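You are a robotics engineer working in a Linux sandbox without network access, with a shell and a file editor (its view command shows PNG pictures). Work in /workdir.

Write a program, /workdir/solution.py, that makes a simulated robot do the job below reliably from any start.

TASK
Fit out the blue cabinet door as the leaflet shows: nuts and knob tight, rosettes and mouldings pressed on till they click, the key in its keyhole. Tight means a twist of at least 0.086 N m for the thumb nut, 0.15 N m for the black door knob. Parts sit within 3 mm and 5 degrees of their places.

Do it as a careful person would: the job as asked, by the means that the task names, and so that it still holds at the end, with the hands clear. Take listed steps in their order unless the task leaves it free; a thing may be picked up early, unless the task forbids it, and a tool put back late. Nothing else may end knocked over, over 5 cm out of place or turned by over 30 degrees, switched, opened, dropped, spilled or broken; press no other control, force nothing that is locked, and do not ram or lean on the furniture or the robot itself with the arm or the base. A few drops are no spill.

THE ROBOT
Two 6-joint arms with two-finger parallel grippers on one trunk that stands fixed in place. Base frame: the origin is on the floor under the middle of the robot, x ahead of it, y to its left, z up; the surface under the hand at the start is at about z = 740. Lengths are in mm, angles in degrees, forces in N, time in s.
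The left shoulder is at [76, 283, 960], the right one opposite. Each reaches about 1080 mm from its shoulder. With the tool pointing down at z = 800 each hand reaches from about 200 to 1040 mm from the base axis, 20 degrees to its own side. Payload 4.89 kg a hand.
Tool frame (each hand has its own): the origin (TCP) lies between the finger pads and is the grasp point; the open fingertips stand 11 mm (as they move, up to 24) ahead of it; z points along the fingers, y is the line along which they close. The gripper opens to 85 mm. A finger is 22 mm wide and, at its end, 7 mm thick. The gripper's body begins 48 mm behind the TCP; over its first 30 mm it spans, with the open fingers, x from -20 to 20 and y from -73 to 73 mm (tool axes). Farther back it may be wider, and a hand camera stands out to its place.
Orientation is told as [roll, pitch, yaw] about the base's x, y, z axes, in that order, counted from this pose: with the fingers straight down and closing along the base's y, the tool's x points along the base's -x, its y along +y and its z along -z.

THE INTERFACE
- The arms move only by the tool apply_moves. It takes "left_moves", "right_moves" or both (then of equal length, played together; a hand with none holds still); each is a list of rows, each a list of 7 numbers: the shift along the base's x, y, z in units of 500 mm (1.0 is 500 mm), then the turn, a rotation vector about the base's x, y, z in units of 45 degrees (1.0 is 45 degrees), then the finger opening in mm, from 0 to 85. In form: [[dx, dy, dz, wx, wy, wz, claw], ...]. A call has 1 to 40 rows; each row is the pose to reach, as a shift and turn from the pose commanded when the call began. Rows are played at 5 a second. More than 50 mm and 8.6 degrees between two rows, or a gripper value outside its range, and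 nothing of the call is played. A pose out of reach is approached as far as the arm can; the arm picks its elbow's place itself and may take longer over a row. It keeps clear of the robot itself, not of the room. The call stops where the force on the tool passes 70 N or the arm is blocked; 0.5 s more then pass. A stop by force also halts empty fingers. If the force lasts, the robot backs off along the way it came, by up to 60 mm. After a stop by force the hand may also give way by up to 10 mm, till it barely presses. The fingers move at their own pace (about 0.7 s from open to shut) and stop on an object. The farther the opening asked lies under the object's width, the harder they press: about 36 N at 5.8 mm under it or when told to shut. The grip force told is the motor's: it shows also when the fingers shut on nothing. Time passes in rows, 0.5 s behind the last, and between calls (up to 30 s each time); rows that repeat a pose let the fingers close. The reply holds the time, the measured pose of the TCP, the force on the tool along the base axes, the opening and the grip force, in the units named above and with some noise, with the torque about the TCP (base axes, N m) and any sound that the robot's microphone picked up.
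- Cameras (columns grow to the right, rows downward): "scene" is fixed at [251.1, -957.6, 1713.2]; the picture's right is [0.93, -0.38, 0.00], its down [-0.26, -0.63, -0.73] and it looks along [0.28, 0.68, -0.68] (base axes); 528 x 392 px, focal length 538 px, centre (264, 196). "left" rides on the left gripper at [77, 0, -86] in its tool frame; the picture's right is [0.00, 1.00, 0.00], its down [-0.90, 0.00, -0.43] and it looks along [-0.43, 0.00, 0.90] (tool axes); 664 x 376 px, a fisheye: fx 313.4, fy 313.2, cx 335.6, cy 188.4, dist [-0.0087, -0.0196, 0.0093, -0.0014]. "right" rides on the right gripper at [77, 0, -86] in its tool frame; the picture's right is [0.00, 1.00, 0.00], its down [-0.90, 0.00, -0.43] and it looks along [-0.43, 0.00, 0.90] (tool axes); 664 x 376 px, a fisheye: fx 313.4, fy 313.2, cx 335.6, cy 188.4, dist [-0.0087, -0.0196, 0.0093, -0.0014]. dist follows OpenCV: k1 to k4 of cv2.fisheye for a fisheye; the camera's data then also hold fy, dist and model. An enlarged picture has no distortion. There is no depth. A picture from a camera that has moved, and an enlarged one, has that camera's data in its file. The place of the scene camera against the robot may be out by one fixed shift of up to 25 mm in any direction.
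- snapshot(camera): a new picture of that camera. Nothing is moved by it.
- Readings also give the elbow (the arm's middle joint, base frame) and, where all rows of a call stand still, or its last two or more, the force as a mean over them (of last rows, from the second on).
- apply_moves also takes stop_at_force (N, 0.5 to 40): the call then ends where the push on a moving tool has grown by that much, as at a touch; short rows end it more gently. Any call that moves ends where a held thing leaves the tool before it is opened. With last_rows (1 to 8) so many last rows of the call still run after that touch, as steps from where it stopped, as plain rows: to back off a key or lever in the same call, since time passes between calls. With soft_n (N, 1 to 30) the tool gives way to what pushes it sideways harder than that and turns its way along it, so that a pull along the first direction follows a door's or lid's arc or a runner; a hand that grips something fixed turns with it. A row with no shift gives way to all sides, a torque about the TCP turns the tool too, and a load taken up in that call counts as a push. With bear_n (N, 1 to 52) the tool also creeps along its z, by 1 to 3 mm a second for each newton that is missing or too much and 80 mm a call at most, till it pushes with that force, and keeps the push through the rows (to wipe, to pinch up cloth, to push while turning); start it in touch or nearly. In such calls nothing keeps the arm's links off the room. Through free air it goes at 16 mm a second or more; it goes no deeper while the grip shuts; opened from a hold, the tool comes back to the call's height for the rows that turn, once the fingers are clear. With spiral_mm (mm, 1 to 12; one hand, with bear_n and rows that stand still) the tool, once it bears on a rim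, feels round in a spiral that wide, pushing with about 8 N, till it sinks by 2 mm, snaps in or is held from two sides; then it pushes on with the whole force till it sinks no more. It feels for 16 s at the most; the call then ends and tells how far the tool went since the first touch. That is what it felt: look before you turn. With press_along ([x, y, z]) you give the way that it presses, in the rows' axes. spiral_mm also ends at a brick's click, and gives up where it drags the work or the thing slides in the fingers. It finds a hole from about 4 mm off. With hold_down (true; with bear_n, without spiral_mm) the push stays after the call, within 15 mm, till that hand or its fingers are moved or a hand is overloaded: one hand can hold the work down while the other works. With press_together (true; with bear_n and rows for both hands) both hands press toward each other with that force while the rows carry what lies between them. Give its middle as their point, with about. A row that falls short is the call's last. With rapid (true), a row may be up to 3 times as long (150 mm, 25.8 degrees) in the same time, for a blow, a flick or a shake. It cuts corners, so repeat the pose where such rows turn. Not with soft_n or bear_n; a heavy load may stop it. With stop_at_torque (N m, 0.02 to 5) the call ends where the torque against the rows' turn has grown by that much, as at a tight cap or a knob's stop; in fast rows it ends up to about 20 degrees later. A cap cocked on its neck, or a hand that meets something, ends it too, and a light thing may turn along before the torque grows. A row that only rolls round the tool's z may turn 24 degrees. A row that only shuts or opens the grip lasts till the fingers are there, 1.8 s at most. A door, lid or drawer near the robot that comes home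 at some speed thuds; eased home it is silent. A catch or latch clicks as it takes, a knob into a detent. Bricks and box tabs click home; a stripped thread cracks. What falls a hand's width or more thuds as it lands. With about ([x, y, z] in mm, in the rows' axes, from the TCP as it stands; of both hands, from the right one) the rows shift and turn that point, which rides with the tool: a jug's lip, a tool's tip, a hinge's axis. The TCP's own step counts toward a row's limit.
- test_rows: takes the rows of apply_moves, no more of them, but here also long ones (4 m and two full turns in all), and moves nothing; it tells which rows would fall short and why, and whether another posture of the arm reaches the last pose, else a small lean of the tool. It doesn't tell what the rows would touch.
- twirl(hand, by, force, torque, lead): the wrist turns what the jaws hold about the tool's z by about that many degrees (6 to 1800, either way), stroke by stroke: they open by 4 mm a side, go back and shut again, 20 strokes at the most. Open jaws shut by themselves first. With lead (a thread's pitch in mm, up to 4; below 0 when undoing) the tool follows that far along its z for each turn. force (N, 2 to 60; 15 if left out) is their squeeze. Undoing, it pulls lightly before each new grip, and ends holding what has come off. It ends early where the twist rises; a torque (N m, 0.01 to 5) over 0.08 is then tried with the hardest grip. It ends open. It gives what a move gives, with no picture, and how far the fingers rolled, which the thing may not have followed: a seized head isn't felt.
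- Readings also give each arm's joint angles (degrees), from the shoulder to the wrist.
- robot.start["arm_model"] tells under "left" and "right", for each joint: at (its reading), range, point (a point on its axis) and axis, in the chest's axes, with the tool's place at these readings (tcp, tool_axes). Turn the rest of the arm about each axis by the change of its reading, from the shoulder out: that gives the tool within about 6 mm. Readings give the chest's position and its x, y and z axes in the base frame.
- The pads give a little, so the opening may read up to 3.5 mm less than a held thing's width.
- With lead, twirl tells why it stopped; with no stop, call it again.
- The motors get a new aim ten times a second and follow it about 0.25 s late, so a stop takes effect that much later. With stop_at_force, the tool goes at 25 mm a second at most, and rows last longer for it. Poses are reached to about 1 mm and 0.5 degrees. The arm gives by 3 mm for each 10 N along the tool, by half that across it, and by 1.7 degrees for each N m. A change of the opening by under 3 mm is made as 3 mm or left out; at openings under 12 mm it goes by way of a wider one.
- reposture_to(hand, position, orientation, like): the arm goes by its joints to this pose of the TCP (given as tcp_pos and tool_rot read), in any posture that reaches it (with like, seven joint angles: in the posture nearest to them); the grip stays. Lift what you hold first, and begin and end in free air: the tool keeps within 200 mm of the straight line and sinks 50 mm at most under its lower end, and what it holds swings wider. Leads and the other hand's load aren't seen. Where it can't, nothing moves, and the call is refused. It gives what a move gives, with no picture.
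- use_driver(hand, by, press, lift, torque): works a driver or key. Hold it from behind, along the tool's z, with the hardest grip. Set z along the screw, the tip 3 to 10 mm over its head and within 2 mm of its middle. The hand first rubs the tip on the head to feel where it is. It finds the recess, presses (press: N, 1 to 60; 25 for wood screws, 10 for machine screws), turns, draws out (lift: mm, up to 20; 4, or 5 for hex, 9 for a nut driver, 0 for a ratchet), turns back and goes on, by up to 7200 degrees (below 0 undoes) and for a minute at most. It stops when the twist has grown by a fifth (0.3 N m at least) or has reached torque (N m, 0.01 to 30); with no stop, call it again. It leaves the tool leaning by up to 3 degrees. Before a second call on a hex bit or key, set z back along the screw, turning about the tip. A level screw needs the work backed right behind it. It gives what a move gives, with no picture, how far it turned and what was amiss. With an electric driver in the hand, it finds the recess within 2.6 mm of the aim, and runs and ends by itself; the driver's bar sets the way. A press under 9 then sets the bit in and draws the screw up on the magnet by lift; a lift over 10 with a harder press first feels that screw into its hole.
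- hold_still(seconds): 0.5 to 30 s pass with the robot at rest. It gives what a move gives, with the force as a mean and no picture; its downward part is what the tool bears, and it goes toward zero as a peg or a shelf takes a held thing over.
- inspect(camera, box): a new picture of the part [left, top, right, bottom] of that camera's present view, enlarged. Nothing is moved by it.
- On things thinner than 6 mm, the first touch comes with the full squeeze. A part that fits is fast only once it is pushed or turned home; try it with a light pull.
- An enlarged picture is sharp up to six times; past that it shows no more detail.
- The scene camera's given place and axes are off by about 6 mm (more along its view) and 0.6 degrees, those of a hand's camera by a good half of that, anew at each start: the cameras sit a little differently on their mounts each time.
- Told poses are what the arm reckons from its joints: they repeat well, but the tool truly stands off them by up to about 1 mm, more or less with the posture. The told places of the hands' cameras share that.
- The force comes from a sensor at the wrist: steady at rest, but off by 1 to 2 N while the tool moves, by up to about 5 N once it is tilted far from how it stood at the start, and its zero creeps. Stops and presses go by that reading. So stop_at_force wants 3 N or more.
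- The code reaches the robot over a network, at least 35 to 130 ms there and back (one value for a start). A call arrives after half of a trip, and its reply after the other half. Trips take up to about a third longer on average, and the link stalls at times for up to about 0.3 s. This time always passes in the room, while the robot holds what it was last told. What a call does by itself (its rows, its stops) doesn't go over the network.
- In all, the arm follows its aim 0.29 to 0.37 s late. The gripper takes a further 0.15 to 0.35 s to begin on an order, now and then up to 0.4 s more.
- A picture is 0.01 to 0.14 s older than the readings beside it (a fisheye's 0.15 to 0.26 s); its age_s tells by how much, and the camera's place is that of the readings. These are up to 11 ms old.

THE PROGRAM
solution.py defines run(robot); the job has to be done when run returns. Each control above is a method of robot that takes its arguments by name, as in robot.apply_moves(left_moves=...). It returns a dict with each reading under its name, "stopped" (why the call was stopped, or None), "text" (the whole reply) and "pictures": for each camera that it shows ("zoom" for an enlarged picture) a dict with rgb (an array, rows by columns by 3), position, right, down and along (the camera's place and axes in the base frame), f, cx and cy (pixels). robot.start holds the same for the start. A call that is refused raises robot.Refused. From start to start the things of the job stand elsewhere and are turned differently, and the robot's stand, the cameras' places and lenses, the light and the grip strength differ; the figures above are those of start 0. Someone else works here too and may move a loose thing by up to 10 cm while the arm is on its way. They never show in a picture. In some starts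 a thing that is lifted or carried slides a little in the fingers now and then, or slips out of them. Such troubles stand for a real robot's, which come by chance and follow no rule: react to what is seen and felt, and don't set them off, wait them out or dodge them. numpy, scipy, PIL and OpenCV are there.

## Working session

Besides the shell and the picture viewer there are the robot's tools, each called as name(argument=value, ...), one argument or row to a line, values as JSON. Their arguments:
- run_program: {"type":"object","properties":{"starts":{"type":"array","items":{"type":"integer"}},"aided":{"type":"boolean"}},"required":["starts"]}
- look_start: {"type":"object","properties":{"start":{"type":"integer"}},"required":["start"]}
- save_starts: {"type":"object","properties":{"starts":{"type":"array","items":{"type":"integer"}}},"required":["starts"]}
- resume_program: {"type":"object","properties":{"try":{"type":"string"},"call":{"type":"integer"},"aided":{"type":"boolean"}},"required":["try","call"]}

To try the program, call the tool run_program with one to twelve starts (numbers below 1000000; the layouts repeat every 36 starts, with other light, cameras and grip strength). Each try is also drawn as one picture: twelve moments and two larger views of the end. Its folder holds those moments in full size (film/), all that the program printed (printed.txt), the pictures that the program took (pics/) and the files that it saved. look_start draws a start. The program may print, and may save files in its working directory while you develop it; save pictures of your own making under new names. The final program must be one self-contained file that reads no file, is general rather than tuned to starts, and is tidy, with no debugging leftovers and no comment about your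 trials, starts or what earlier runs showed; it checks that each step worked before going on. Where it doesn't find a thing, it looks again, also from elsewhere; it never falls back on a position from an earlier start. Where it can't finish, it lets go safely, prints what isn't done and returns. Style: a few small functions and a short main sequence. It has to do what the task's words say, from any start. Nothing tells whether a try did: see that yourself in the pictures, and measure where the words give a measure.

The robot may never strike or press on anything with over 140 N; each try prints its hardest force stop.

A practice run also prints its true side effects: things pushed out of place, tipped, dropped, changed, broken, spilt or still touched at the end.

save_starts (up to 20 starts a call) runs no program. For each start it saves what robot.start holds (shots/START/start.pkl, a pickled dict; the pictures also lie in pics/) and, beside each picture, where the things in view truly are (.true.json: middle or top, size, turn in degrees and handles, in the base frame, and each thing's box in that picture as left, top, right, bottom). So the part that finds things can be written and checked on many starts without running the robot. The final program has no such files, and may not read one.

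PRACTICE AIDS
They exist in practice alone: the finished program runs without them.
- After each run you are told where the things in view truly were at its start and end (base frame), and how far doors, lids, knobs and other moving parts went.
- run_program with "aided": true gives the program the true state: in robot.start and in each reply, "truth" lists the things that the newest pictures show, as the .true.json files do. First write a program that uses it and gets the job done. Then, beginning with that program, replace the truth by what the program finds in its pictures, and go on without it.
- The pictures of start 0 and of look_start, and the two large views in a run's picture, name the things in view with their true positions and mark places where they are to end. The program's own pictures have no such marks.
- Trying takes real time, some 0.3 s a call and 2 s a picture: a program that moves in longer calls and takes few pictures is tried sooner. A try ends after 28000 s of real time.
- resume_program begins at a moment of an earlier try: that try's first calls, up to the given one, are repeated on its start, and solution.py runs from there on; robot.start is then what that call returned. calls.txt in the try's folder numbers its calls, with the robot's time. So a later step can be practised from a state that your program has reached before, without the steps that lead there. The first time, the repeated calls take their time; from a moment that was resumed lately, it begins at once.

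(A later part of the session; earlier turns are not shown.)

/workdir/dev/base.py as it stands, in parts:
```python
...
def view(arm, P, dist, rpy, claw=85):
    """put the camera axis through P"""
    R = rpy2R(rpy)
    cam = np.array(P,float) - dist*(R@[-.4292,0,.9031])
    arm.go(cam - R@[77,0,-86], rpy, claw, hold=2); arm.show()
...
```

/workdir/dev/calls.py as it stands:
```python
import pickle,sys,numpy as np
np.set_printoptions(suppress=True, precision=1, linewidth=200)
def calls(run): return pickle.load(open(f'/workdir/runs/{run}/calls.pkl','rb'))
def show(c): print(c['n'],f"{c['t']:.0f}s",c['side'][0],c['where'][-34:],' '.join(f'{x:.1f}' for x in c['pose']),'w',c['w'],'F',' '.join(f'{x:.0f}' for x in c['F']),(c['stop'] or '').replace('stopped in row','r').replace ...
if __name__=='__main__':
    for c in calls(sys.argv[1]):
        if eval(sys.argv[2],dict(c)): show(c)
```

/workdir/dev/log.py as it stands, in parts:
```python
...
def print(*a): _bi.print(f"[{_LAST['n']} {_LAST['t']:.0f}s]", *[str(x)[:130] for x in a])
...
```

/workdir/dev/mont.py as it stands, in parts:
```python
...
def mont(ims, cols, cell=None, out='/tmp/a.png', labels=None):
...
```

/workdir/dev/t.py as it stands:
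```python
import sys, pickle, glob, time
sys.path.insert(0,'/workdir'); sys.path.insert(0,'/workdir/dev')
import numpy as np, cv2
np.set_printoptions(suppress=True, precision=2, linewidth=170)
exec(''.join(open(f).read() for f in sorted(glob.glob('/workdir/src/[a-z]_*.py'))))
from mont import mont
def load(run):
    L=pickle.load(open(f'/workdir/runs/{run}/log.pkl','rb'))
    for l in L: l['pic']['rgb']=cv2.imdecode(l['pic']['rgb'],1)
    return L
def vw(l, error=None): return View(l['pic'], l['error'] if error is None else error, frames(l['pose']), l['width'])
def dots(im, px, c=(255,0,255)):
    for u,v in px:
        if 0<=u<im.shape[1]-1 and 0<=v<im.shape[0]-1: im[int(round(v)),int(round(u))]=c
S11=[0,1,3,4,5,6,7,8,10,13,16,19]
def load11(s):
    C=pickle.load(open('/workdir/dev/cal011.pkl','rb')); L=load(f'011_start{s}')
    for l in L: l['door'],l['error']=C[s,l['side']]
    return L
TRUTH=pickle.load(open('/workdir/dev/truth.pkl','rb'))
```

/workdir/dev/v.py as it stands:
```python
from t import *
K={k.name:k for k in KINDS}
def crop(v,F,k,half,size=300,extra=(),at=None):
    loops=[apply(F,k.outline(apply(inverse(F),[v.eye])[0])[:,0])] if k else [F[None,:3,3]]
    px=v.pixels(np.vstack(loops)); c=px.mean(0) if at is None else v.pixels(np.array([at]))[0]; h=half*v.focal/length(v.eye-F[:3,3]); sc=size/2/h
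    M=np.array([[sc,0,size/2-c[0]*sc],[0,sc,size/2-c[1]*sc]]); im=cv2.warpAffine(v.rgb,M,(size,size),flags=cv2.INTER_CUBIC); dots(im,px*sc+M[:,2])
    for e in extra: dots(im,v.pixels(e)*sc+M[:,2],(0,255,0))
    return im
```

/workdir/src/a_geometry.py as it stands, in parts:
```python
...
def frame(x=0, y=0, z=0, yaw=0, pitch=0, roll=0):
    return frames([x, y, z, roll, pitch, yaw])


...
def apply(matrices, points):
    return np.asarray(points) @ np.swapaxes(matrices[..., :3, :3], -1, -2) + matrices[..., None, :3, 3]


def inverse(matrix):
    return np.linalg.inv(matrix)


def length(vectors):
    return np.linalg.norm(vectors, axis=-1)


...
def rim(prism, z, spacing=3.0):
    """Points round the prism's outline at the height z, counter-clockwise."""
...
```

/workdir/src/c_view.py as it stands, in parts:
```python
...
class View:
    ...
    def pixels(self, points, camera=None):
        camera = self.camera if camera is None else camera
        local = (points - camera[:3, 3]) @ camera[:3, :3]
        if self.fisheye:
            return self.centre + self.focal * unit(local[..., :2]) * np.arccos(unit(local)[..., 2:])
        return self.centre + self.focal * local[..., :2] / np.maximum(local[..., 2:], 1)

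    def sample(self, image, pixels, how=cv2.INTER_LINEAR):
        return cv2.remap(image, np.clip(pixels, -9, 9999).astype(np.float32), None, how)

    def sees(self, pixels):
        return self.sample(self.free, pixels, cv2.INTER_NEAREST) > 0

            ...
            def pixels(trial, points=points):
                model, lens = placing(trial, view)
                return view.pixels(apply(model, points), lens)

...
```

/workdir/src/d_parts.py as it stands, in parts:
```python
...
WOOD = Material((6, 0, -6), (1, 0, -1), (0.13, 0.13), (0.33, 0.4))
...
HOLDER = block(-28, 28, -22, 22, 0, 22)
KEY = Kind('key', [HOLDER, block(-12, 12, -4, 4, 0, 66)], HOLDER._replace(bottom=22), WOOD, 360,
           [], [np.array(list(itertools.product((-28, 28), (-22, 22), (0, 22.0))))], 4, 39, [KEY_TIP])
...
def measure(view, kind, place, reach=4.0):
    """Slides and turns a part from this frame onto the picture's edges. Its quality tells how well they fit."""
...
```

run_program(
  starts=[2,4,6,9,10,13],
  aided=true,
)

```text
start 2: the program ran to its end; ended at 475 s after 316 calls; force stops 0; side effects: none; picture: runs/017_start2/film.png
truly, at the start (base frame, mm): brass hinge middle [495.0, 49.0, 746.0], turned -28.0 degrees; brass hinge middle [658.0, 447.0, 746.0], turned -154.0 degrees; knob backplate middle [624.0, 227.0, 744.0], turned 178.0 degrees; stencilled panel middle [497.0, -241.0, 749.0], turned 107.0 degrees; cabinet key middle [817.0, 327.0, 777.0], turned -66.0 degrees; thumb nut middle [434.0, 305.0, 750.0], turned 83.0 degrees; thumb nut middle [479.0, 124.0, 750.0], turned 42.0 degrees; thumb nut middle [565.0, 217.0, 750.0], turned -74.0 degrees; thumb nut middle [793.0, 183.0, 750.0], turned -55.0 degrees; black door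 knob middle [512.0, 281.0, 756.0], turned -25.0 degrees; carved rosette middle [708.0, 185.0, 748.0], turned 115.0 degrees; carved rosette middle [660.0, 362.0, 748.0], turned 19.0 degrees; carved rosette middle [800.0, 35.0, 748.0], turned -121.0 degrees; carved rosette middle [747.0, 334.0, 748.0], turned 139.0 degrees; long moulding middle [713.0, -395.0, 746.0], turned -92.0 degrees; long moulding middle [761.0, -339.0, 746.0], turned -98.0 degrees
truly, at the end (base frame, mm): brass hinge middle [463.0, 90.0, 746.0], turned -175.0 degrees; brass hinge middle [658.0, 447.0, 746.0], turned -154.0 degrees; knob backplate middle [588.0, 31.0, 776.0], turned 176.0 degrees; stencilled panel middle [593.0, -130.0, 790.0], turned 98.0 degrees; cabinet key middle [652.0, -26.0, 743.0], turned -137.0 degrees; thumb nut middle [434.0, 305.0, 750.0], turned 83.0 degrees; thumb nut middle [542.0, 123.0, 749.0], turned 39.0 degrees; thumb nut middle [617.0, 171.0, 750.0], turned -97.0 degrees; thumb nut middle [833.0, 115.0, 749.0], turned -100.0 degrees; black door knob middle [531.0, 82.0, 755.0], turned -50.0 degrees; carved rosette middle [713.0, 158.0, 748.0], turned 122.0 degrees; carved rosette middle [645.0, 33.0, 748.0], turned -150.0 degrees; carved rosette middle [688.0, -28.0, 748.0], turned -55.0 degrees; carved rosette middle [652.0, 151.0, 748.0], turned 148.0 degrees; long moulding middle [696.0, -360.0, 746.0], turned -111.0 degrees; long moulding middle [756.0, -261.0, 764.0], turned -95.0 degrees
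[92 132s] LOST skip
[137 194s] LOST skip
[264 394s] LOST skip
[316 475s] fitted 18

start 4: the program ran to its end; ended at 524 s after 324 calls; force stops 0; side effects: none; picture: runs/017_start4/film.png
truly, at the start (base frame, mm): brass hinge middle [634.0, 299.0, 746.0], turned -17.0 degrees; brass hinge middle [730.0, 474.0, 746.0], turned 0.0 degrees; knob backplate middle [771.0, 155.0, 744.0], turned -6.0 degrees; stencilled panel middle [479.0, -316.0, 749.0], turned 99.0 degrees; cabinet key middle [804.0, 353.0, 777.0], turned -95.0 degrees; thumb nut middle [654.0, -51.0, 750.0], turned -155.0 degrees; thumb nut middle [633.0, 484.0, 750.0], turned 137.0 degrees; thumb nut middle [622.0, 141.0, 750.0], turned -38.0 degrees; thumb nut middle [750.0, 379.0, 750.0], turned 4.0 degrees; black door knob middle [1023.0, 304.0, 756.0], turned -34.0 degrees; carved rosette middle [506.0, 118.0, 748.0], turned 33.0 degrees; carved rosette middle [605.0, 201.0, 748.0], turned 22.0 degrees; carved rosette middle [1008.0, 216.0, 748.0], turned 82.0 degrees; carved rosette middle [836.0, 150.0, 748.0], turned -68.0 degrees; long moulding middle [639.0, -388.0, 746.0], turned -100.0 degrees; long moulding middle [719.0, -382.0, 746.0], turned -89.0 degrees
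truly, at the end (base frame, mm): brass hinge middle [840.0, 188.0, 742.0], turned -80.0 degrees; brass hinge middle [730.0, 474.0, 746.0], turned 0.0 degrees; knob backplate middle [730.0, 140.0, 744.0], turned 4.0 degrees; stencilled panel middle [639.0, -88.0, 784.0], turned 89.0 degrees; cabinet key middle [624.0, -22.0, 780.0], turned -34.0 degrees; thumb nut middle [673.0, -34.0, 750.0], turned -151.0 degrees; thumb nut middle [633.0, 484.0, 750.0], turned 137.0 degrees; thumb nut middle [674.0, -12.0, 749.0], turned -74.0 degrees; thumb nut middle [754.0, 281.0, 750.0], turned 16.0 degrees; black door knob middle [1023.0, 304.0, 756.0], turned -34.0 degrees; carved rosette middle [444.0, 37.0, 748.0], turned 7.0 degrees; carved rosette middle [713.0, 305.0, 748.0], turned 90.0 degrees; carved rosette middle [1008.0, 216.0, 748.0], turned 82.0 degrees; carved rosette middle [748.0, 92.0, 780.0], turned -108.0 degrees; long moulding middle [584.0, -267.0, 746.0], turned -160.0 degrees; long moulding middle [737.0, -290.0, 746.0], turned -69.0 degrees
[84 130s] the fingers missed the hinge
[105 160s] LOST skip
[153 242s] LOST skip
[176 282s] LOST no knob
[239 385s] LOST skip
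[324 524s] fitted 18

start 6: the program ran to its end; ended at 584 s after 366 calls; force stops 0; side effects: none; picture: runs/017_start6/film.png
truly, at the start (base frame, mm): brass hinge middle [467.0, 374.0, 746.0], turned -167.0 degrees; brass hinge middle [835.0, 456.0, 746.0], turned -52.0 degrees; knob backplate middle [570.0, 291.0, 744.0], turned -105.0 degrees; stencilled panel middle [380.0, -119.0, 749.0], turned 51.0 degrees; cabinet key middle [650.0, 430.0, 777.0], turned -109.0 degrees; thumb nut middle [411.0, 97.0, 750.0], turned 128.0 degrees; thumb nut middle [594.0, 533.0, 750.0], turned -54.0 degrees; thumb nut middle [378.0, 225.0, 750.0], turned -171.0 degrees; thumb nut middle [370.0, 139.0, 750.0], turned -18.0 degrees; black door knob middle [743.0, 333.0, 756.0], turned 165.0 degrees; carved rosette middle [755.0, -29.0, 748.0], turned 116.0 degrees; carved rosette middle [398.0, 489.0, 748.0], turned -170.0 degrees; carved rosette middle [760.0, 399.0, 748.0], turned 19.0 degrees; carved rosette middle [669.0, 280.0, 748.0], turned -36.0 degrees; long moulding middle [625.0, -211.0, 746.0], turned -65.0 degrees; long moulding middle [887.0, -308.0, 746.0], turned 64.0 degrees
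truly, at the end (base frame, mm): brass hinge middle [513.0, 330.0, 746.0], turned -133.0 degrees; brass hinge middle [815.0, 373.0, 746.0], turned -60.0 degrees; knob backplate middle [536.0, 137.0, 776.0], turned -99.0 degrees; stencilled panel middle [427.0, -75.0, 766.0], turned 65.0 degrees; cabinet key middle [616.0, 357.0, 752.0], turned -122.0 degrees; thumb nut middle [485.0, 106.0, 750.0], turned 99.0 degrees; thumb nut middle [623.0, 7.0, 749.0], turned 129.0 degrees; thumb nut middle [552.0, 107.0, 782.0], turned -164.0 degrees; thumb nut middle [589.0, 95.0, 749.0], turned 40.0 degrees; black door knob middle [631.0, 125.0, 756.0], turned 77.0 degrees; carved rosette middle [689.0, 36.0, 780.0], turned 125.0 degrees; carved rosette middle [417.0, 148.0, 753.0], turned -89.0 degrees; carved rosette middle [705.0, 83.0, 780.0], turned 11.0 degrees; carved rosette middle [674.0, 247.0, 748.0], turned -21.0 degrees; long moulding middle [653.0, -137.0, 769.0], turned -70.0 degrees; long moulding middle [750.0, -163.0, 746.0], turned 68.0 degrees
[366 584s] fitted 18

start 9: the program ran to its end; ended at 601 s after 383 calls; force stops 0; side effects: none; picture: runs/017_start9/film.png
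truly, at the start (base frame, mm): brass hinge middle [704.0, 245.0, 746.0], turned 2.0 degrees; brass hinge middle [785.0, 173.0, 746.0], turned -12.0 degrees; knob backplate middle [408.0, 289.0, 744.0], turned -28.0 degrees; stencilled panel middle [648.0, -335.0, 749.0], turned -97.0 degrees; cabinet key middle [831.0, 286.0, 777.0], turned -79.0 degrees; thumb nut middle [906.0, 347.0, 750.0], turned 5.0 degrees; thumb nut middle [394.0, 102.0, 750.0], turned -43.0 degrees; thumb nut middle [616.0, 220.0, 750.0], turned -169.0 degrees; thumb nut middle [678.0, 435.0, 750.0], turned 83.0 degrees; black door knob middle [857.0, 456.0, 756.0], turned 125.0 degrees; carved rosette middle [505.0, 65.0, 748.0], turned -61.0 degrees; carved rosette middle [814.0, 34.0, 748.0], turned 83.0 degrees; carved rosette middle [524.0, 300.0, 748.0], turned -101.0 degrees; carved rosette middle [649.0, 175.0, 748.0], turned -165.0 degrees; long moulding middle [835.0, -317.0, 746.0], turned 178.0 degrees; long moulding middle [454.0, -351.0, 746.0], turned 111.0 degrees
truly, at the end (base frame, mm): brass hinge middle [758.0, 192.0, 749.0], turned 47.0 degrees; brass hinge middle [786.0, 175.0, 746.0], turned -13.0 degrees; knob backplate middle [533.0, 61.0, 744.0], turned -19.0 degrees; stencilled panel middle [653.0, -297.0, 769.0], turned -97.0 degrees; cabinet key middle [740.0, 215.0, 744.0], turned -37.0 degrees; thumb nut middle [890.0, 294.0, 750.0], turned 29.0 degrees; thumb nut middle [542.0, 88.0, 750.0], turned -36.0 degrees; thumb nut middle [804.0, 136.0, 749.0], turned -108.0 degrees; thumb nut middle [678.0, 435.0, 750.0], turned 83.0 degrees; black door knob middle [857.0, 456.0, 756.0], turned 125.0 degrees; carved rosette middle [630.0, 138.0, 748.0],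 turned -161.0 degrees; carved rosette middle [778.0, 38.0, 780.0], turned 72.0 degrees; carved rosette middle [665.0, 1.0, 748.0], turned -97.0 degrees; carved rosette middle [687.0, 14.0, 753.0], turned 97.0 degrees; long moulding middle [789.0, -199.0, 757.0], turned -130.0 degrees; long moulding middle [500.0, -311.0, 746.0], turned 139.0 degrees
[102 160s] the right arm was stopped in row 5 (right hand): the force on the tool changed by as much as was asked; the commanded pose now lie
[121 188s] the left arm was stopped in row 4 (left hand): the force on the tool changed by as much as was asked; the commanded pose now lies 
[133 204s] the left arm was stopped in row 4 (left hand): the force on the tool changed by as much as was asked; the commanded pose now lies 
[139 211s] LOST 3 troubles
[184 279s] LOST skip
[199 301s] LOST skip
[270 421s] the right arm was stopped in row 6 (right hand): the force on the tool changed by as much as was asked; the commanded pose now lie
[383 601s] fitted 18

start 10: the program ran to its end; ended at 613 s after 382 calls; force stops 0; side effects: none; picture: runs/017_start10/film.png
truly, at the start (base frame, mm): brass hinge middle [379.0, 310.0, 746.0], turned 153.0 degrees; brass hinge middle [762.0, 480.0, 746.0], turned -107.0 degrees; knob backplate middle [643.0, 283.0, 744.0], turned 47.0 degrees; stencilled panel middle [399.0, -211.0, 749.0], turned -108.0 degrees; cabinet key middle [700.0, 376.0, 777.0], turned -82.0 degrees; thumb nut middle [549.0, 315.0, 750.0], turned 127.0 degrees; thumb nut middle [482.0, 387.0, 750.0], turned -124.0 degrees; thumb nut middle [708.0, 232.0, 750.0], turned -156.0 degrees; thumb nut middle [529.0, 472.0, 750.0], turned 68.0 degrees; black door knob middle [436.0, 22.0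, 756.0], turned 30.0 degrees; carved rosette middle [719.0, -176.0, 748.0], turned -106.0 degrees; carved rosette middle [779.0, 240.0, 748.0], turned -141.0 degrees; carved rosette middle [923.0, 359.0, 748.0], turned 178.0 degrees; carved rosette middle [553.0, 209.0, 748.0], turned -136.0 degrees; long moulding middle [573.0, -308.0, 746.0], turned -77.0 degrees; long moulding middle [628.0, -339.0, 746.0], turned -91.0 degrees
truly, at the end (base frame, mm): brass hinge middle [542.0, 250.0, 746.0], turned -102.0 degrees; brass hinge middle [752.0, 279.0, 746.0], turned -59.0 degrees; knob backplate middle [611.0, 210.0, 744.0], turned 34.0 degrees; stencilled panel middle [418.0, -190.0, 749.0], turned -106.0 degrees; cabinet key middle [527.0, -8.0, 775.0], turned -33.0 degrees; thumb nut middle [650.0, 170.0, 750.0], turned 107.0 degrees; thumb nut middle [543.0, 273.0, 753.0], turned -123.0 degrees; thumb nut middle [701.0, 270.0, 750.0], turned -149.0 degrees; thumb nut middle [662.0, 76.0, 750.0], turned 71.0 degrees; black door knob middle [415.0, 40.0, 756.0], turned 89.0 degrees; carved rosette middle [693.0, -112.0, 780.0], turned -160.0 degrees; carved rosette middle [660.0, 147.0, 780.0], turned -123.0 degrees; carved rosette middle [609.0, -49.0, 748.0], turned 65.0 degrees; carved rosette middle [459.0, 274.0, 753.0], turned 180.0 degrees; long moulding middle [560.0, -186.0, 767.0], turned -79.0 degrees; long moulding middle [618.0, -286.0, 746.0], turned -91.0 degrees
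[224 361s] the left arm was stopped in row 6 (left hand): the force on the tool changed by as much as was asked; the commanded pose now lies 
[237 381s] the fingers missed the rosette
[330 527s] LOST no short moulding
[382 613s] fitted 18

start 13: the program ran to its end; ended at 556 s after 353 calls; force stops 0; side effects: none; picture: runs/017_start13/film.png
truly, at the start (base frame, mm): brass hinge middle [562.0, 18.0, 746.0], turned -74.0 degrees; brass hinge middle [520.0, 297.0, 746.0], turned -84.0 degrees; knob backplate middle [631.0, 198.0, 744.0], turned 31.0 degrees; stencilled panel middle [528.0, -263.0, 749.0], turned -53.0 degrees; cabinet key middle [795.0, 294.0, 777.0], turned -94.0 degrees; thumb nut middle [634.0, 336.0, 750.0], turned -152.0 degrees; thumb nut middle [903.0, 455.0, 750.0], turned 6.0 degrees; thumb nut middle [584.0, 253.0, 750.0], turned 100.0 degrees; thumb nut middle [572.0, 109.0, 750.0], turned 117.0 degrees; black door knob middle [866.0, -48.0, 756.0], turned -125.0 degrees; carved rosette middle [857.0, 21.0, 748.0], turned -10.0 degrees; carved rosette middle [839.0, 198.0, 748.0], turned 178.0 degrees; carved rosette middle [717.0, 395.0, 748.0], turned -32.0 degrees; carved rosette middle [936.0, 393.0, 748.0], turned 174.0 degrees; long moulding middle [924.0, -389.0, 746.0], turned -114.0 degrees; long moulding middle [725.0, -267.0, 746.0], turned -104.0 degrees
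truly, at the end (base frame, mm): brass hinge middle [502.0, 43.0, 742.0], turned 46.0 degrees; brass hinge middle [772.0, 199.0, 746.0], turned -20.0 degrees; knob backplate middle [624.0, 49.0, 776.0], turned 79.0 degrees; stencilled panel middle [638.0, -91.0, 786.0], turned -79.0 degrees; cabinet key middle [728.0, 224.0, 744.0], turned -167.0 degrees; thumb nut middle [747.0, 84.0, 749.0], turned -122.0 degrees; thumb nut middle [903.0, 455.0, 750.0], turned 6.0 degrees; thumb nut middle [752.0, 156.0, 782.0], turned 102.0 degrees; thumb nut middle [738.0, 64.0, 749.0], turned 136.0 degrees; black door knob middle [712.0, -59.0, 756.0], turned 152.0 degrees; carved rosette middle [784.0, -19.0, 780.0], turned -17.0 degrees; carved rosette middle [842.0, 182.0, 748.0], turned 158.0 degrees; carved rosette middle [738.0, 312.0, 748.0], turned -41.0 degrees; carved rosette middle [836.0, 296.0, 753.0], turned 86.0 degrees; long moulding middle [792.0, -187.0, 746.0], turned 1.0 degrees; long moulding middle [763.0, -108.0, 788.0], turned 165.0 degrees
[161 247s] LOST skip
[353 556s] fitted 18
```

```bash
cd /workdir/dev && cat > q.py <<'E'
from v import *
TN={'hinge':'brass hinge','thumb nut':'thumb nut','backplate':'knob backplate','knob':'black door knob','panel':'stencilled panel','rosette':'carved rosette','long moulding':'long moulding','short moulding':'short moulding','key':'cabinet key'}
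import collections
R=collections.defaultdict(list); ims=[];lab=[]
for s in [2,4,6,9,10,13]:
    L=load(f'017_start{s}'); prev=None
    for i,l in enumerate(L):
        if 'install' in l['tag'] and 'install' in L[i-1]['tag']:
            k=l['plan'][0]; before=[t['centre'] for t in L[i-2]['truth'] if t['name']==TN[k]]
            T=[t for m in (L[i-1],l) for t in m['truth'] if t['name']==TN[k] and np.hypot(*(np.array(t['centre'][:2])-L[i-1]['pose'][:2]))<110]
            if not T: continue
            t=min(T,key=lambda t:np.hypot(*(np.array(t['centre'][:2])-L[i-1]['pose'][:2]-[20,0])))
            R[k].append((t['tilt'],int(t['foot_top_z'][0]-740),int(t['foot_top_z'][1]-740)))
            if t['tilt']>4:
                ims.append(crop(vw(L[i-1]),frame(*t['centre']),None,max(t['size'])*0.6+18,165)); lab.append(f"{s}/{i} {t['tilt']}")
for k in R: print(k,R[k])
mont(ims,8,labels=lab)
E
python q.py
```

```text
hinge [(0, 0, 12), (0, 0, 12), (0, 0, 12), (0, 0, 12), (0, 0, 12), (0, 0, 12)]
thumb nut [(90, -2, 19), (0, 0, 20), (86, -3, 21), (0, 0, 20), (0, 0, 20), (0, 0, 20), (180, 0, 20), (180, 0, 20), (180, 0, 20), (86, -3, 21), (0, 0, 20), (0, 0, 20), (0, 0, 20), (0, 3, 23), (0, 0, 20), (0, 32, 52), (90, -4, 21), (90, -4, 21)]
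backplate [(0, 32, 41), (180, 0, 9), (0, 32, 41), (39, 0, 28), (0, 0, 9), (0, 32, 41)]
knob [(68, -10, 40), (180, 0, 32), (180, 0, 32), (90, -7, 38)]
panel [(7, 27, 73), (10, 28, 72), (11, 0, 53), (12, 0, 58), (0, 0, 18), (8, 27, 66)]
rosette [(0, 0, 16), (0, 0, 16), (0, 0, 16), (180, 0, 16), (180, 0, 16), (0, 32, 48), (0, 0, 16), (0, 32, 48), (0, 32, 48), (90, -3, 28), (180, 0, 16), (0, 0, 16), (0, 32, 48), (0, 0, 16), (0, 0, 16), (0, 32, 48), (0, 32, 48), (180, 0, 16), (0, 0, 16), (180, 0, 16), (180, 0, 16), (0, 32, 48)]
long moulding [(12, 0, 48), (0, 0, 13), (0, 0, 13), (0, 0, 13), (162, -2, 60), (0, 0, 13), (173, 0, 34), (0, 0, 13), (14, 0, 55), (0, 0, 13), (165, 29, 67), (165, 28, 67)]
key [(90, -1, 7), (83, 32, 48), (89, -1, 24), (87, -4, 13), (90, 31, 39), (94, -1, 10)]
```

View /tmp/a.png

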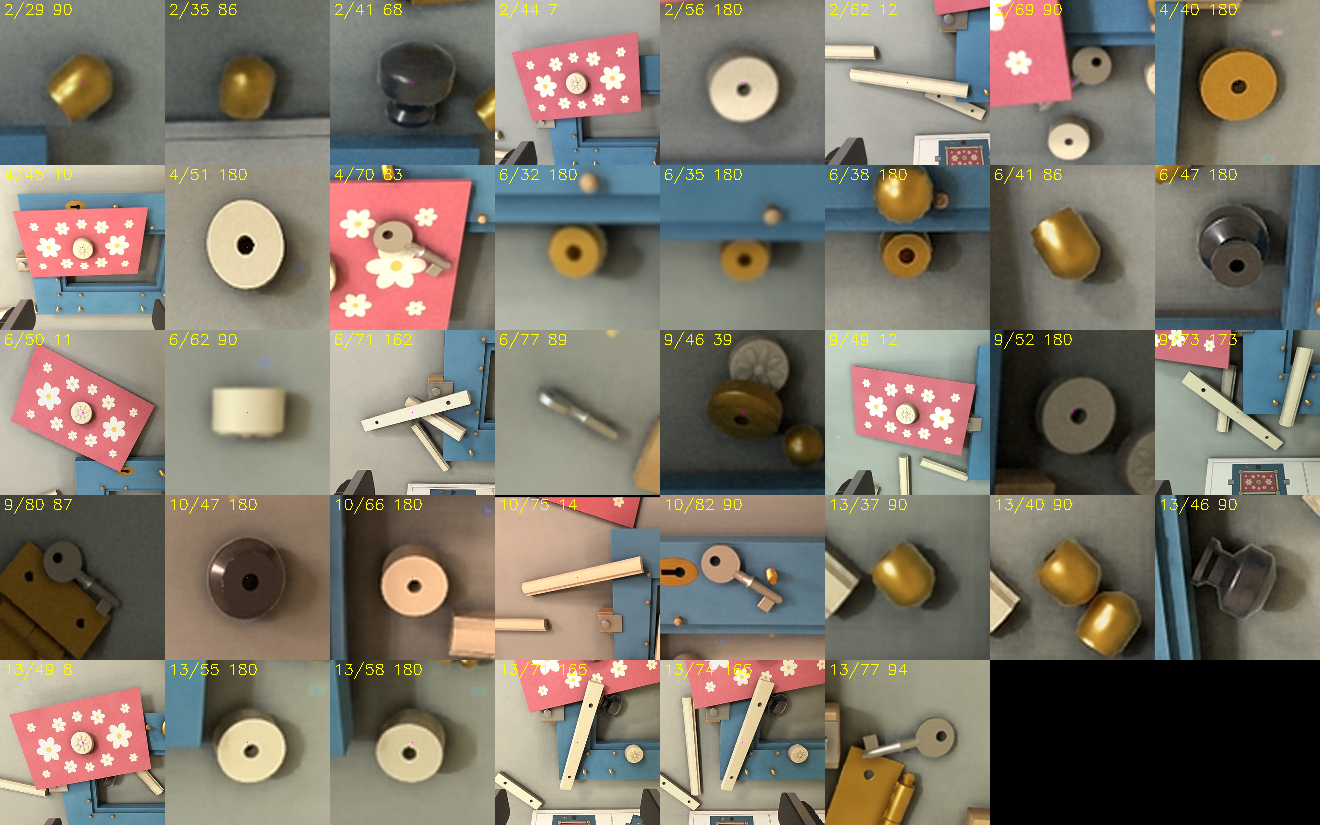

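```bash
cd /workdir/dev && cat > q.py <<'E'
from v import *
ims=[];lab=[]
def seen(l,name): return [(np.round(p[:2,3]).tolist(),round(float(q),2)) for n,p,q in l['seen'] if name in n]
for s,name in ((1,'key'),(7,'mould'),(8,'mould'),(4,'knob')):
    L=load(f'016_start{s}'); last=None
    for i,l in enumerate(L):
        x=seen(l,name)
        if x!=last and i>23: print(s,i,l['tag'][-18:],l['step'],str(x)[:150])
        last=x
    print(TRUTH[s] if 0 else '')
E
python q.py | awk 'NR<75'; python - <<'E'
import pickle
T=pickle.load(open('/workdir/dev/truth.pkl','rb'))
for s in (7,8): print([t for t in T[s] if 'short' in str(t)])
E
```

```text
1 24 make_reachable/aim 0 [([827.0, 307.0], 0.6)]
1 28 fit/fit/aim 0 [([827.0, 307.0], 0.5)]
1 79 make_reachable/aim 13 []

7 24 fit/fit/aim 0 [([397.0, -263.0], 1.02), ([783.0, -392.0], 1.02), ([832.0, -483.0], 0.68), ([629.0, -91.0], 0.58)]
7 67 fit/fit/aim 13 [([397.0, -263.0], 1.02), ([783.0, -392.0], 1.02), ([811.0, -471.0], 0.68), ([629.0, -91.0], 0.58)]
7 68 er/recover/look_at 13 [([397.0, -263.0], 1.02), ([783.0, -392.0], 1.02), ([811.0, -471.0], 0.68), ([629.0, -91.0], 0.58), ([829.0, -481.0], 0.65)]
7 69 make_reachable/aim 13 [([397.0, -263.0], 1.02), ([783.0, -392.0], 1.02), ([829.0, -482.0], 0.68), ([629.0, -91.0], 0.58), ([811.0, -471.0], 0.45)]
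7 70 make_reachable/aim 13 [([397.0, -263.0], 1.02), ([783.0, -392.0], 1.02), ([890.0, -447.0], 0.68), ([629.0, -91.0], 0.58), ([811.0, -471.0], 0.45)]
7 71 make_reachable/aim 13 [([397.0, -263.0], 1.02), ([783.0, -392.0], 1.02), ([629.0, -91.0], 0.58), ([853.0, -475.0], 0.63), ([811.0, -471.0], 0.45)]
7 72 fit/fit/aim 13 [([397.0, -263.0], 1.02), ([783.0, -392.0], 1.02), ([629.0, -91.0], 0.58), ([863.0, -475.0], 0.63), ([811.0, -471.0], 0.45)]
7 73 er/recover/look_at 13 [([397.0, -263.0], 1.02), ([783.0, -392.0], 1.02), ([857.0, -476.0], 0.67), ([629.0, -91.0], 0.58), ([811.0, -471.0], 0.15)]
7 74 make_reachable/aim 13 [([397.0, -263.0], 1.02), ([783.0, -392.0], 1.02), ([858.0, -477.0], 0.81), ([629.0, -91.0], 0.58)]
7 75 make_reachable/aim 13 [([397.0, -263.0], 1.02), ([783.0, -392.0], 1.02), ([863.0, -469.0], 0.81), ([629.0, -91.0], 0.58)]
7 76 make_reachable/aim 13 [([397.0, -263.0], 1.02), ([783.0, -392.0], 1.02), ([629.0, -91.0], 0.58), ([861.0, -473.0], 0.63)]
7 77 eachable/set_aside 13 [([397.0, -263.0], 1.02), ([783.0, -392.0], 1.02), ([629.0, -91.0], 0.58)]
7 78 fit/fit/aim 13 [([397.0, -263.0], 1.02), ([783.0, -392.0], 1.02), ([629.0, -91.0], 0.58), ([420.0, -40.0], 0.75)]
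7 79 it/install/line_up 13 [([397.0, -263.0], 1.02), ([783.0, -392.0], 1.02), ([629.0, -91.0], 0.58)]
7 84 it/install/line_up 15 [([397.0, -263.0], 1.02), ([629.0, -91.0], 0.58)]
7 87 it/install/line_up 16 [([629.0, -91.0], 0.58)]

8 24 make_reachable/aim 0 [([810.0, -322.0], 1.03), ([907.0, -426.0], 1.03), ([1051.0, -289.0], 1.01), ([913.0, 44.0], 0.91)]
8 25 eachable/set_aside 0 [([810.0, -322.0], 1.03), ([907.0, -426.0], 1.03), ([1051.0, -289.0], 1.01)]
8 26 fit/fit/aim 0 [([810.0, -322.0], 1.03), ([907.0, -426.0], 1.03), ([1051.0, -289.0], 1.01), ([519.0, -40.0], 0.91)]
8 72 make_reachable/aim 13 [([810.0, -322.0], 1.03), ([1051.0, -289.0], 1.01), ([519.0, -40.0], 0.91), ([892.0, -461.0], 0.7)]
8 73 eachable/set_aside 13 [([810.0, -322.0], 1.03), ([519.0, -40.0], 0.91), ([892.0, -461.0], 0.7)]
8 74 fit/fit/aim 13 [([810.0, -322.0], 1.03), ([519.0, -40.0], 0.91), ([892.0, -461.0], 0.7), ([569.0, -90.0], 1.01)]
8 75 it/install/line_up 13 [([810.0, -322.0], 1.03), ([519.0, -40.0], 0.91), ([892.0, -461.0], 0.7)]
8 80 it/install/line_up 15 [([810.0, -322.0], 1.03), ([892.0, -461.0], 0.7)]
8 83 it/install/line_up 16 [([892.0, -461.0], 0.7)]
8 86 it/install/line_up 16 []


[]
[]
```

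```bash
cd /workdir/dev && cat > q.py <<'E'
from v import *
ims=[];lab=[]
L=load('016_start1')
for i in (26,27,28,79): ims.append(L[i]['pic']['rgb']); lab.append(f'1/{i}')
L=load('016_start7')
for i in (13,66,70,72): ims.append(L[i]['pic']['rgb']); lab.append(f'7/{i}')
L=load('016_start8')
for i in (15,16,72,86): ims.append(L[i]['pic']['rgb']); lab.append(f'8/{i}')
mont(ims,4,(330,330),labels=lab)
print([(n,np.round(p[:2,3]).tolist(),round(float(q),2)) for n,p,q in L[72]['seen']])
L=load('016_start7')
print([(n,np.round(p[:2,3]).tolist(),round(float(q),2)) for n,p,q in L[66]['seen']])
L=load('016_start1')
for i in (78,79,80): print(L[i]['tag'],L[i]['pose'],[(n,np.round(p[:2,3]).tolist(),round(float(q),2)) for n,p,q in L[i]['seen']])
E
python q.py
```

```text
[('long moulding', [810.0, -322.0], 1.03), ('short moulding', [1051.0, -289.0], 1.01), ('long moulding', [519.0, -40.0], 0.91), ('long moulding', [892.0, -461.0], 0.7), ('key', [733.0, 288.0], 0.62)]
[('long moulding', [397.0, -263.0], 1.02), ('long moulding', [783.0, -392.0], 1.02), ('key', [718.0, 288.0], 0.67), ('short moulding', [832.0, -483.0], 0.68), ('long moulding', [629.0, -91.0], 0.58)]
fit/fit/recover/recover/look_at [717.7  63.5 960.   -0.1  -0.2  -0.3] [('long moulding', [818.0, -373.0], 1.03), ('long moulding', [735.0, -318.0], 1.02), ('short moulding', [991.0, -402.0], 1.02), ('key', [827.0, 307.0], 0.5)]
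fit/fit/make_reachable/aim [ 992.6 -401.1  856.4    0.   -15.1    7.2] [('long moulding', [818.0, -373.0], 1.03), ('long moulding', [735.0, -318.0], 1.02), ('short moulding', [991.0, -402.0], 1.02)]
fit/fit/make_reachable/set_aside [521.4 -40.8 797.4   0.2 -14.9  -0.1] [('long moulding', [818.0, -373.0], 1.03), ('long moulding', [735.0, -318.0], 1.02)]
```

View /tmp/a.png

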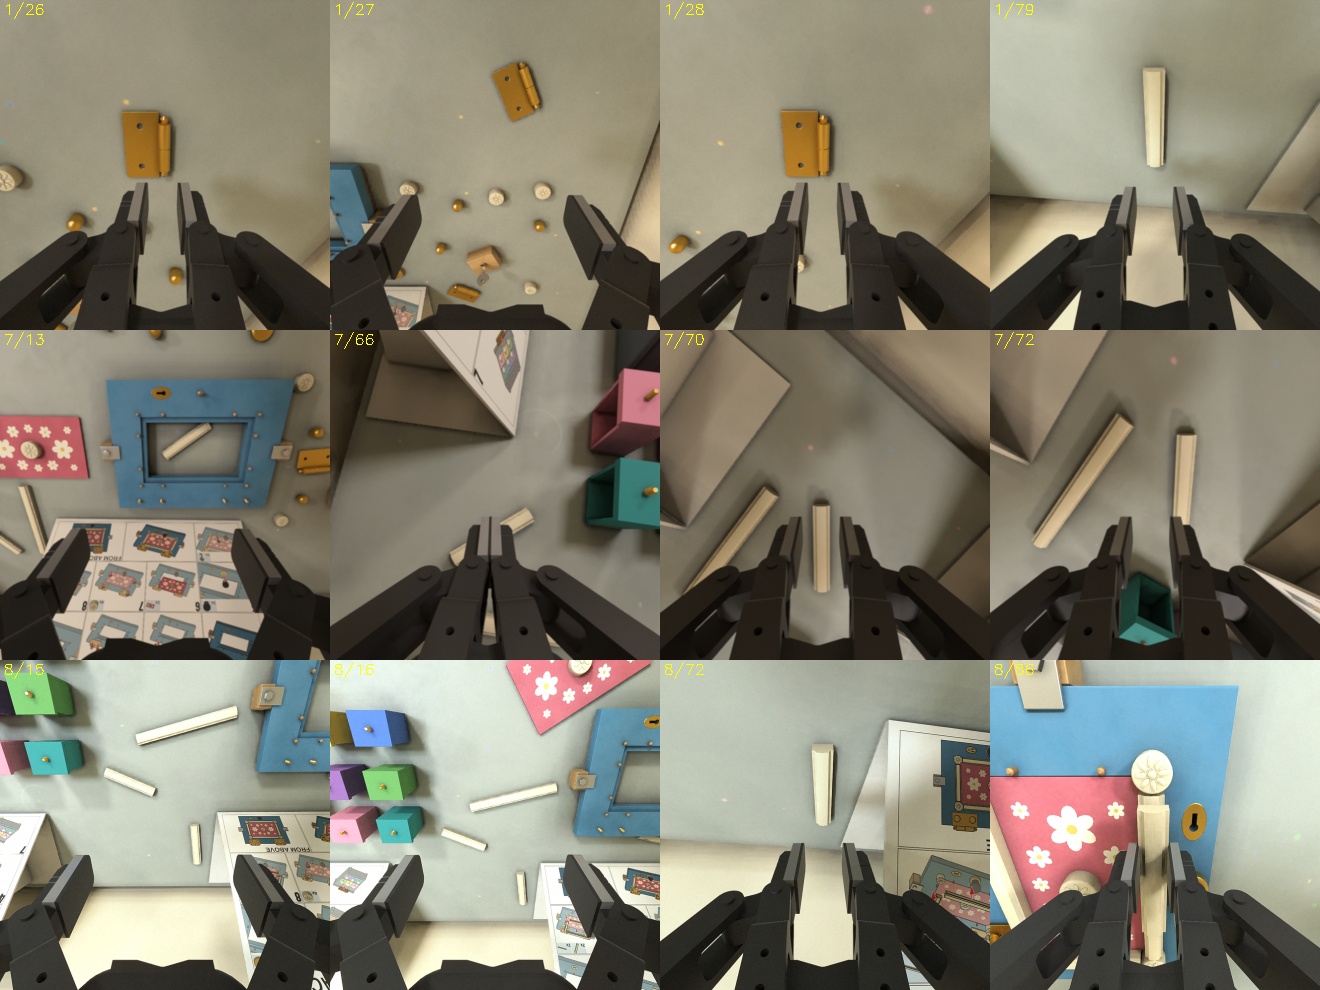

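```bash
cd /workdir/dev && cat p1.py | head -30; python - <<'E'
import pickle
T=pickle.load(open('/workdir/dev/truth.pkl','rb'))
print(T.keys()); print(T[7][:3] if isinstance(T[7],list) else T[7]); print(len(T[7]))
E
cat d1.py | head -12
```

```text
from d1 import *
import types
def bench(s):
    L=load11(s); R=types.SimpleNamespace(start=pickle.load(open(f'/workdir/shots/{s}/start.pkl','rb')))
    B=Bench(R); B.door=L[-1]['door']; B.leaflet=LF[s]
    for a in B.arms: a.door=B.door
    try:
        K={k.name:k for k in KINDS}; B.seen=[Part(K[n],F,q) for n,F,q in pickle.load(open(f'/tmp/seen{s}.pkl','rb'))]
    except FileNotFoundError:
        for l in L:
            if l['tag']=='survey': B.note(vw(l))
        pickle.dump([(p.kind.name,p.place,p.quality) for p in B.seen],open(f'/tmp/seen{s}.pkl','wb'))
    for p in B.seen:
        if p.kind is KEY and p.place[1,0]>0: p.place=p.place@frame(yaw=180)
    return B
def dsc(B,F): return tuple(poses_of(inverse(B.door)@F)[[0,1,5]].round().astype(int).tolist())
if __name__=='__main__':
  for s in (eval(sys.argv[1]) if len(sys.argv)>1 else S11):
    B=bench(s); t=time.time(); out=[]
    print(s,B.door[:2,3].round(),len(B.loose()),'lowq',[(p.kind.name[:5],round(float(p.quality),2)) for p in B.loose() if p.quality<0.62],'extra',[(p.kind.name[:5],round(float(p.quality),2)) for p in B.seen if p not in B.loose()],'MISS',[t_['name'] for t_ in TRUTH[s] if not any(length(p.at[:2]-t_['centre'][:2])<6 for p in B.loose())])
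    for k in range(8):
        p=next(B.shut_in(),None)
        if p is None: break
        seat=next(x for x in SEATS if x.kind is p.kind); t0=time.time()
        pl=B.aside(p,seat); how='EARLY aside'
        if not pl: pl=B.drag(p); how='EARLY drag'
        if not pl: out.append(f'EARLY STUCK {p.kind.name} {dsc(B,p.place)}'); break
        out.append(f'[{how} {seat.kind.name[:7]} {dsc(B,pl.part.place)} {pl.arm.side[0]}{poses_of(pl.part.place@pl.grip)[4]:.0f}>{dsc(B,pl.goal)[:2]} {time.time()-t0:.0f}s]'); pl.part.place=pl.goal
    for seat in SEATS:
        for k in range(5):
dict_keys([0, 1, 2, 3, 4, 5, 6, 7, 8, 9, 10, 11, 12, 13, 14, 15, 16, 17, 18, 19])
[{'name': 'brass hinge', 'centre': [645.0, 207.0, 746.0], 'size': [72.0, 48.0, 12.0], 'yaw': -85.0, 'tilt': 0, 'foot_top_z': [740.0, 752.0], 'box': [240, 207, 283, 237]}, {'name': 'brass hinge', 'centre': [641.0, 502.0, 746.0], 'size': [72.0, 48.0, 12.0], 'yaw': 33.0, 'tilt': 0, 'foot_top_z': [740.0, 752.0], 'box': [414, 199, 454, 240]}, {'name': 'knob backplate', 'centre': [433.0, 55.0, 744.0], 'size': [34.0, 34.0, 9.0], 'yaw': 49.0, 'tilt': 0, 'foot_top_z': [740.0, 749.0], 'box': [148, 90, 171, 115]}]
16
from t import *
LF=pickle.load(open('/workdir/dev/leaf011.pkl','rb'))
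def masked(l,door,F):
    v=vw(l)
    for p in DOOR[:6]+ROOM[3:]: v.hide(apply(door,cloud([p],10)))
    for T,ps in LEAFLET: v.hide(apply(F@T,cloud(ps,10)))
    return v
if __name__=='__main__':
  res={}
  for s in S11:
    L=load11(s); door=L[-1]['door']; t=time.time(); allp=[]
    for i,l in enumerate(L):
```

```bash
cd /workdir; for s in 1 2 3 4 5 6 7 8 9 10 13 16; do echo == $s;  python dev/calls.py 016_start$s "'drag' in where and ('bear_n' in opts or stop)" | cut -c1-150; done; cd dev; cat > q.py <<'E'
from v import *
from calls import calls
import collections
for s in [1,2,3,4,5,6,7,8,9,10,13,16]:
    C=calls(f'016_start{s}'); out=[]
    for i,c in enumerate(C):
        if c['where'].endswith('take/stay'):
            k,P,g,goal=c['plan']; out.append(('A:' if 'aside' in c['where'] else '')+k[:2]+k[-1]+(f"{c['pose'][4]:.0f}" if abs(c['pose'][4])>7 else ''))
    print(s,' '.join(out))
E
python q.py
```

```text
== 1
== 2
== 3
512 808s r fit/fit/make_reachable/drag/lower 1074.8 -311.1 776.9 0.0 -44.9 -16.2 w 0.0 F 2 -1 1 r 7 (right hand): TOUCH 
513 812s r fit/fit/make_reachable/drag 1014.8 -345.6 764.3 0.4 -45.4 -16.4 w 0.0 F 4 2 6  
540 857s r fit/fit/make_reachable/drag/lower 1073.6 -315.4 777.9 0.2 -35.1 -1.3 w 0.0 F 1 -1 2 r 7 (right hand): TOUCH 
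541 861s r fit/fit/make_reachable/drag 1005.3 -316.7 765.1 -0.3 -35.5 -0.6 w 0.0 F 4 -0 5  
569 910s r fit/fit/make_reachable/drag 1002.8 -316.7 765.4 -0.2 -35.7 -0.7 w 0.0 F 5 -1 5  
== 4
105 169s l fit/fit/make_reachable/drag/lower 729.9 475.7 772.1 0.1 -20.1 90.0 w 0.0 F -0 0 0 r 5 (left hand): TOUCH 
106 174s l fit/fit/make_reachable/drag 680.1 389.7 769.2 0.0 -19.9 90.1 w 0.0 F 1 4 5  
121 197s l fit/fit/make_reachable/drag/lower 685.1 400.7 766.4 0.2 19.7 -14.4 w 0.0 F 0 0 1 r 7 (left hand): TOUCH 
122 199s l fit/fit/make_reachable/drag 680.6 392.7 766.4 0.4 19.5 -14.4 w 0.0 F 2 2 3  
137 224s l fit/fit/make_reachable/drag/lower 720.4 447.1 770.8 0.0 -20.0 43.7 w 0.0 F 0 1 0 r 6 (left hand): TOUCH 
138 228s l fit/fit/make_reachable/drag 685.7 387.3 769.2 0.1 -20.1 43.6 w 0.0 F -1 3 9  
151 245s l fit/fit/make_reachable/drag/lower 688.0 392.4 767.1 -0.1 0.0 -1.8 w 0.0 F 0 1 1 r 6 (left hand): TOUCH 
152 247s l fit/fit/make_reachable/drag 680.1 387.7 767.0 0.0 -0.1 -1.8 w 0.0 F 2 1 4  
== 5
538 872s r fit/fit/make_reachable/drag/lower 1034.3 -366.3 778.1 -0.3 -20.0 -4.9 w 0.0 F 0 -0 -0 r 7 (right hand): TOUCH 
539 875s r fit/fit/make_reachable/drag 996.9 -344.2 777.6 -0.4 -20.3 -4.8 w 0.0 F 2 -2 4  
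== 6
== 7
104 154s l fit/fit/make_reachable/drag/lower 638.1 498.4 768.9 -0.1 -34.9 47.5 w 0.0 F 1 -0 -0 r 7 (left hand): TOUCH 
105 156s l fit/fit/make_reachable/drag 626.9 477.6 768.7 -0.2 -35.3 47.6 w 0.0 F 2 2 6  
387 593s r fit/fit/make_reachable/drag/lower 832.0 -478.7 778.6 0.0 34.8 98.4 w 0.0 F -0 -1 0 r 7 (right hand): TOUCH 
388 595s r fit/fit/make_reachable/drag 810.3 -466.0 773.8 0.0 35.2 98.4 w 0.0 F -0 -2 -1  
411 637s r fit/fit/make_reachable/drag/lower 830.3 -483.6 779.1 0.0 19.9 113.3 w 0.0 F -0 -1 0 r 7 (right hand): TOUCH 
412 641s r fit/fit/make_reachable/drag 890.2 -448.3 778.8 0.2 20.0 113.8 w 0.0 F -3 -2 5  
429 675s r fit/fit/make_reachable/drag/lower 854.3 -476.8 778.8 0.1 19.8 113.1 w 0.0 F -0 -1 1 r 7 (right hand): TOUCH 
430 677s r fit/fit/make_reachable/drag 863.6 -477.7 778.3 0.1 19.9 113.5 w 0.0 F -3 -2 4  
454 718s r fit/fit/make_reachable/drag/lower 858.5 -479.4 779.0 -0.2 20.2 99.1 w 0.0 F -0 -1 1 r 7 (right hand): TOUCH 
455 720s r fit/fit/make_reachable/drag 864.1 -471.2 778.9 -0.3 20.4 99.0 w 0.0 F -2 -4 6  
== 8
== 9
== 10
== 13
== 16
1 A:tht hie hie hie-28 tht tht A:tht tht A:tht15 tht bae knb pal roe A:roe-15 roe roe A:roe-15 roe shg A:shg-15 shg log log
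2 A:roe hie A:hie-15 hie tht tht tht A:tht tht bae knb pal roe roe roe roe shg A:shg-28 shg log log key
3 A:tht-15 A:roe A:roe hie-28 A:hie hie tht tht A:tht15 tht A:tht tht bae knb pal roe roe roe A:roe-28 roe shg A:shg40 A:shg40 A:shg40 log log key
4 hie hie-28 tht tht tht A:tht-28 tht bae pal roe roe roe A:roe-28 roe shg shg log log key
5 hie hie A:hie-15 hie tht tht tht tht A:tht tht bae knb pal roe A:roe roe roe A:roe-15 roe shg shg shg log A:log-28 log key
6 A:roe hie hie tht tht tht tht bae knb pal roe roe roe roe shg shg log log key
7 hie A:hie-40 hie tht tht tht tht bae knb pal roe roe roe roe shg A:shg15 shg log log key
8 A:log40 hie-15 hie tht tht tht A:tht-28 tht bae knb knb pal roe A:roe-15 roe roe roe A:shg-28 shg log log log key
9 A:roe hie hie-15 tht tht tht A:tht15 tht bae A:knb-28 knb pal roe roe roe roe shg shg log log key
10 A:shg hie hie-15 tht tht tht tht bae knb pal roe roe roe roe shg shg log log key
13 A:shg hie hie tht tht tht A:tht-15 tht bae knb pal roe roe roe roe shg shg log log key
16 A:roe hie A:hie40 hie tht tht tht A:tht-15 tht bae knb pal roe roe roe roe shg log log key
```

```bash
cd /workdir/dev && cat > q.py <<'E'
from v import *
ims=[];lab=[]
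def lean(view,F):
    pts=apply(F,[[(s*(3.4-0.087*h),0,HOLDER.top+h) for h in (2,4,6,8,10)] for s in (1,-1)])
    w=view.sample(view.logs@np.float32(WOOD.step),view.pixels(pts)).mean(1)
    return w[0]-w[1]
for s in [1,2,3,4,5,6,7,8,9,10,13,16]:
    L=load(f'016_start{s}'); t=[t for t in TRUTH[s] if 'key' in t['name']][0]; out=[]
    for i,l in enumerate(L[12:],12):
        if l['plan'] and l['plan'][0]=='key' and 'aim' not in l['tag']: break
        F=frame(*t['centre'][:2],740,t['yaw']); v=vw(l); e=apply(inverse(F),[v.eye])[0]
        if length(e)>430 or not v.sees(v.pixels(apply(F,rim(HOLDER,22)))[None]).all() or np.hypot(*e[:2])>1.1*e[2]: continue
        m=measure(v,KEY,F,6)
        out.append(f"{length(e):.0f}/{e[0]:.0f},{e[1]:.0f}:{lean(v,m.place):.1f}")
        if len(out)==2: ims.append(crop(v,m.place@frame(0,0,30),None,40,220)); lab.append(s)
    print(s,' '.join(out[:9]))
mont(ims,6,labels=lab)
E
python q.py
```

```text
1 418/106,-95:0.8 398/-56,29:-0.3
2 392/-48,-2:-0.3 245/-82,-0:-0.8 252/-65,1:-0.1
3 402/-30,-75:-0.6 196/4,-6:-1.5 251/130,-41:0.2 258/70,-4:1.2 251/87,-3:0.7
4 393/-16,-10:-0.8 257/67,-1:1.2
5 408/72,-100:0.6 400/-93,21:0.2 398/-49,-259:1.1 244/-80,-0:-0.6 253/-64,1:-0.2
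6 414/4,-126:0.2 235/91,44:-0.8 260/73,3:1.2
7 406/-71,41:-0.4 214/-5,-64:1.2 238/82,-81:1.9 252/-82,-3:-0.7 260/-64,-3:-0.0
8 430/166,29:0.1 428/122,108:0.0 407/-44,-87:-0.5 216/86,16:-1.7 259/71,-1:1.2 253/88,1:0.8
9 411/-92,-21:-0.5 242/45,-147:1.4 223/-62,10:-0.2 258/-86,1:-0.6 264/-66,2:-0.2
10 402/-38,52:-0.6 252/-81,2:-0.5 259/-63,3:0.0
13 417/114,-2:1.4 421/-128,21:-0.2 246/136,-11:-0.1 264/66,0:1.0 257/86,1:1.0
16 404/-12,28:-0.5 415/40,-91:-0.3 266/66,1:0.9 260/86,1:0.9
```

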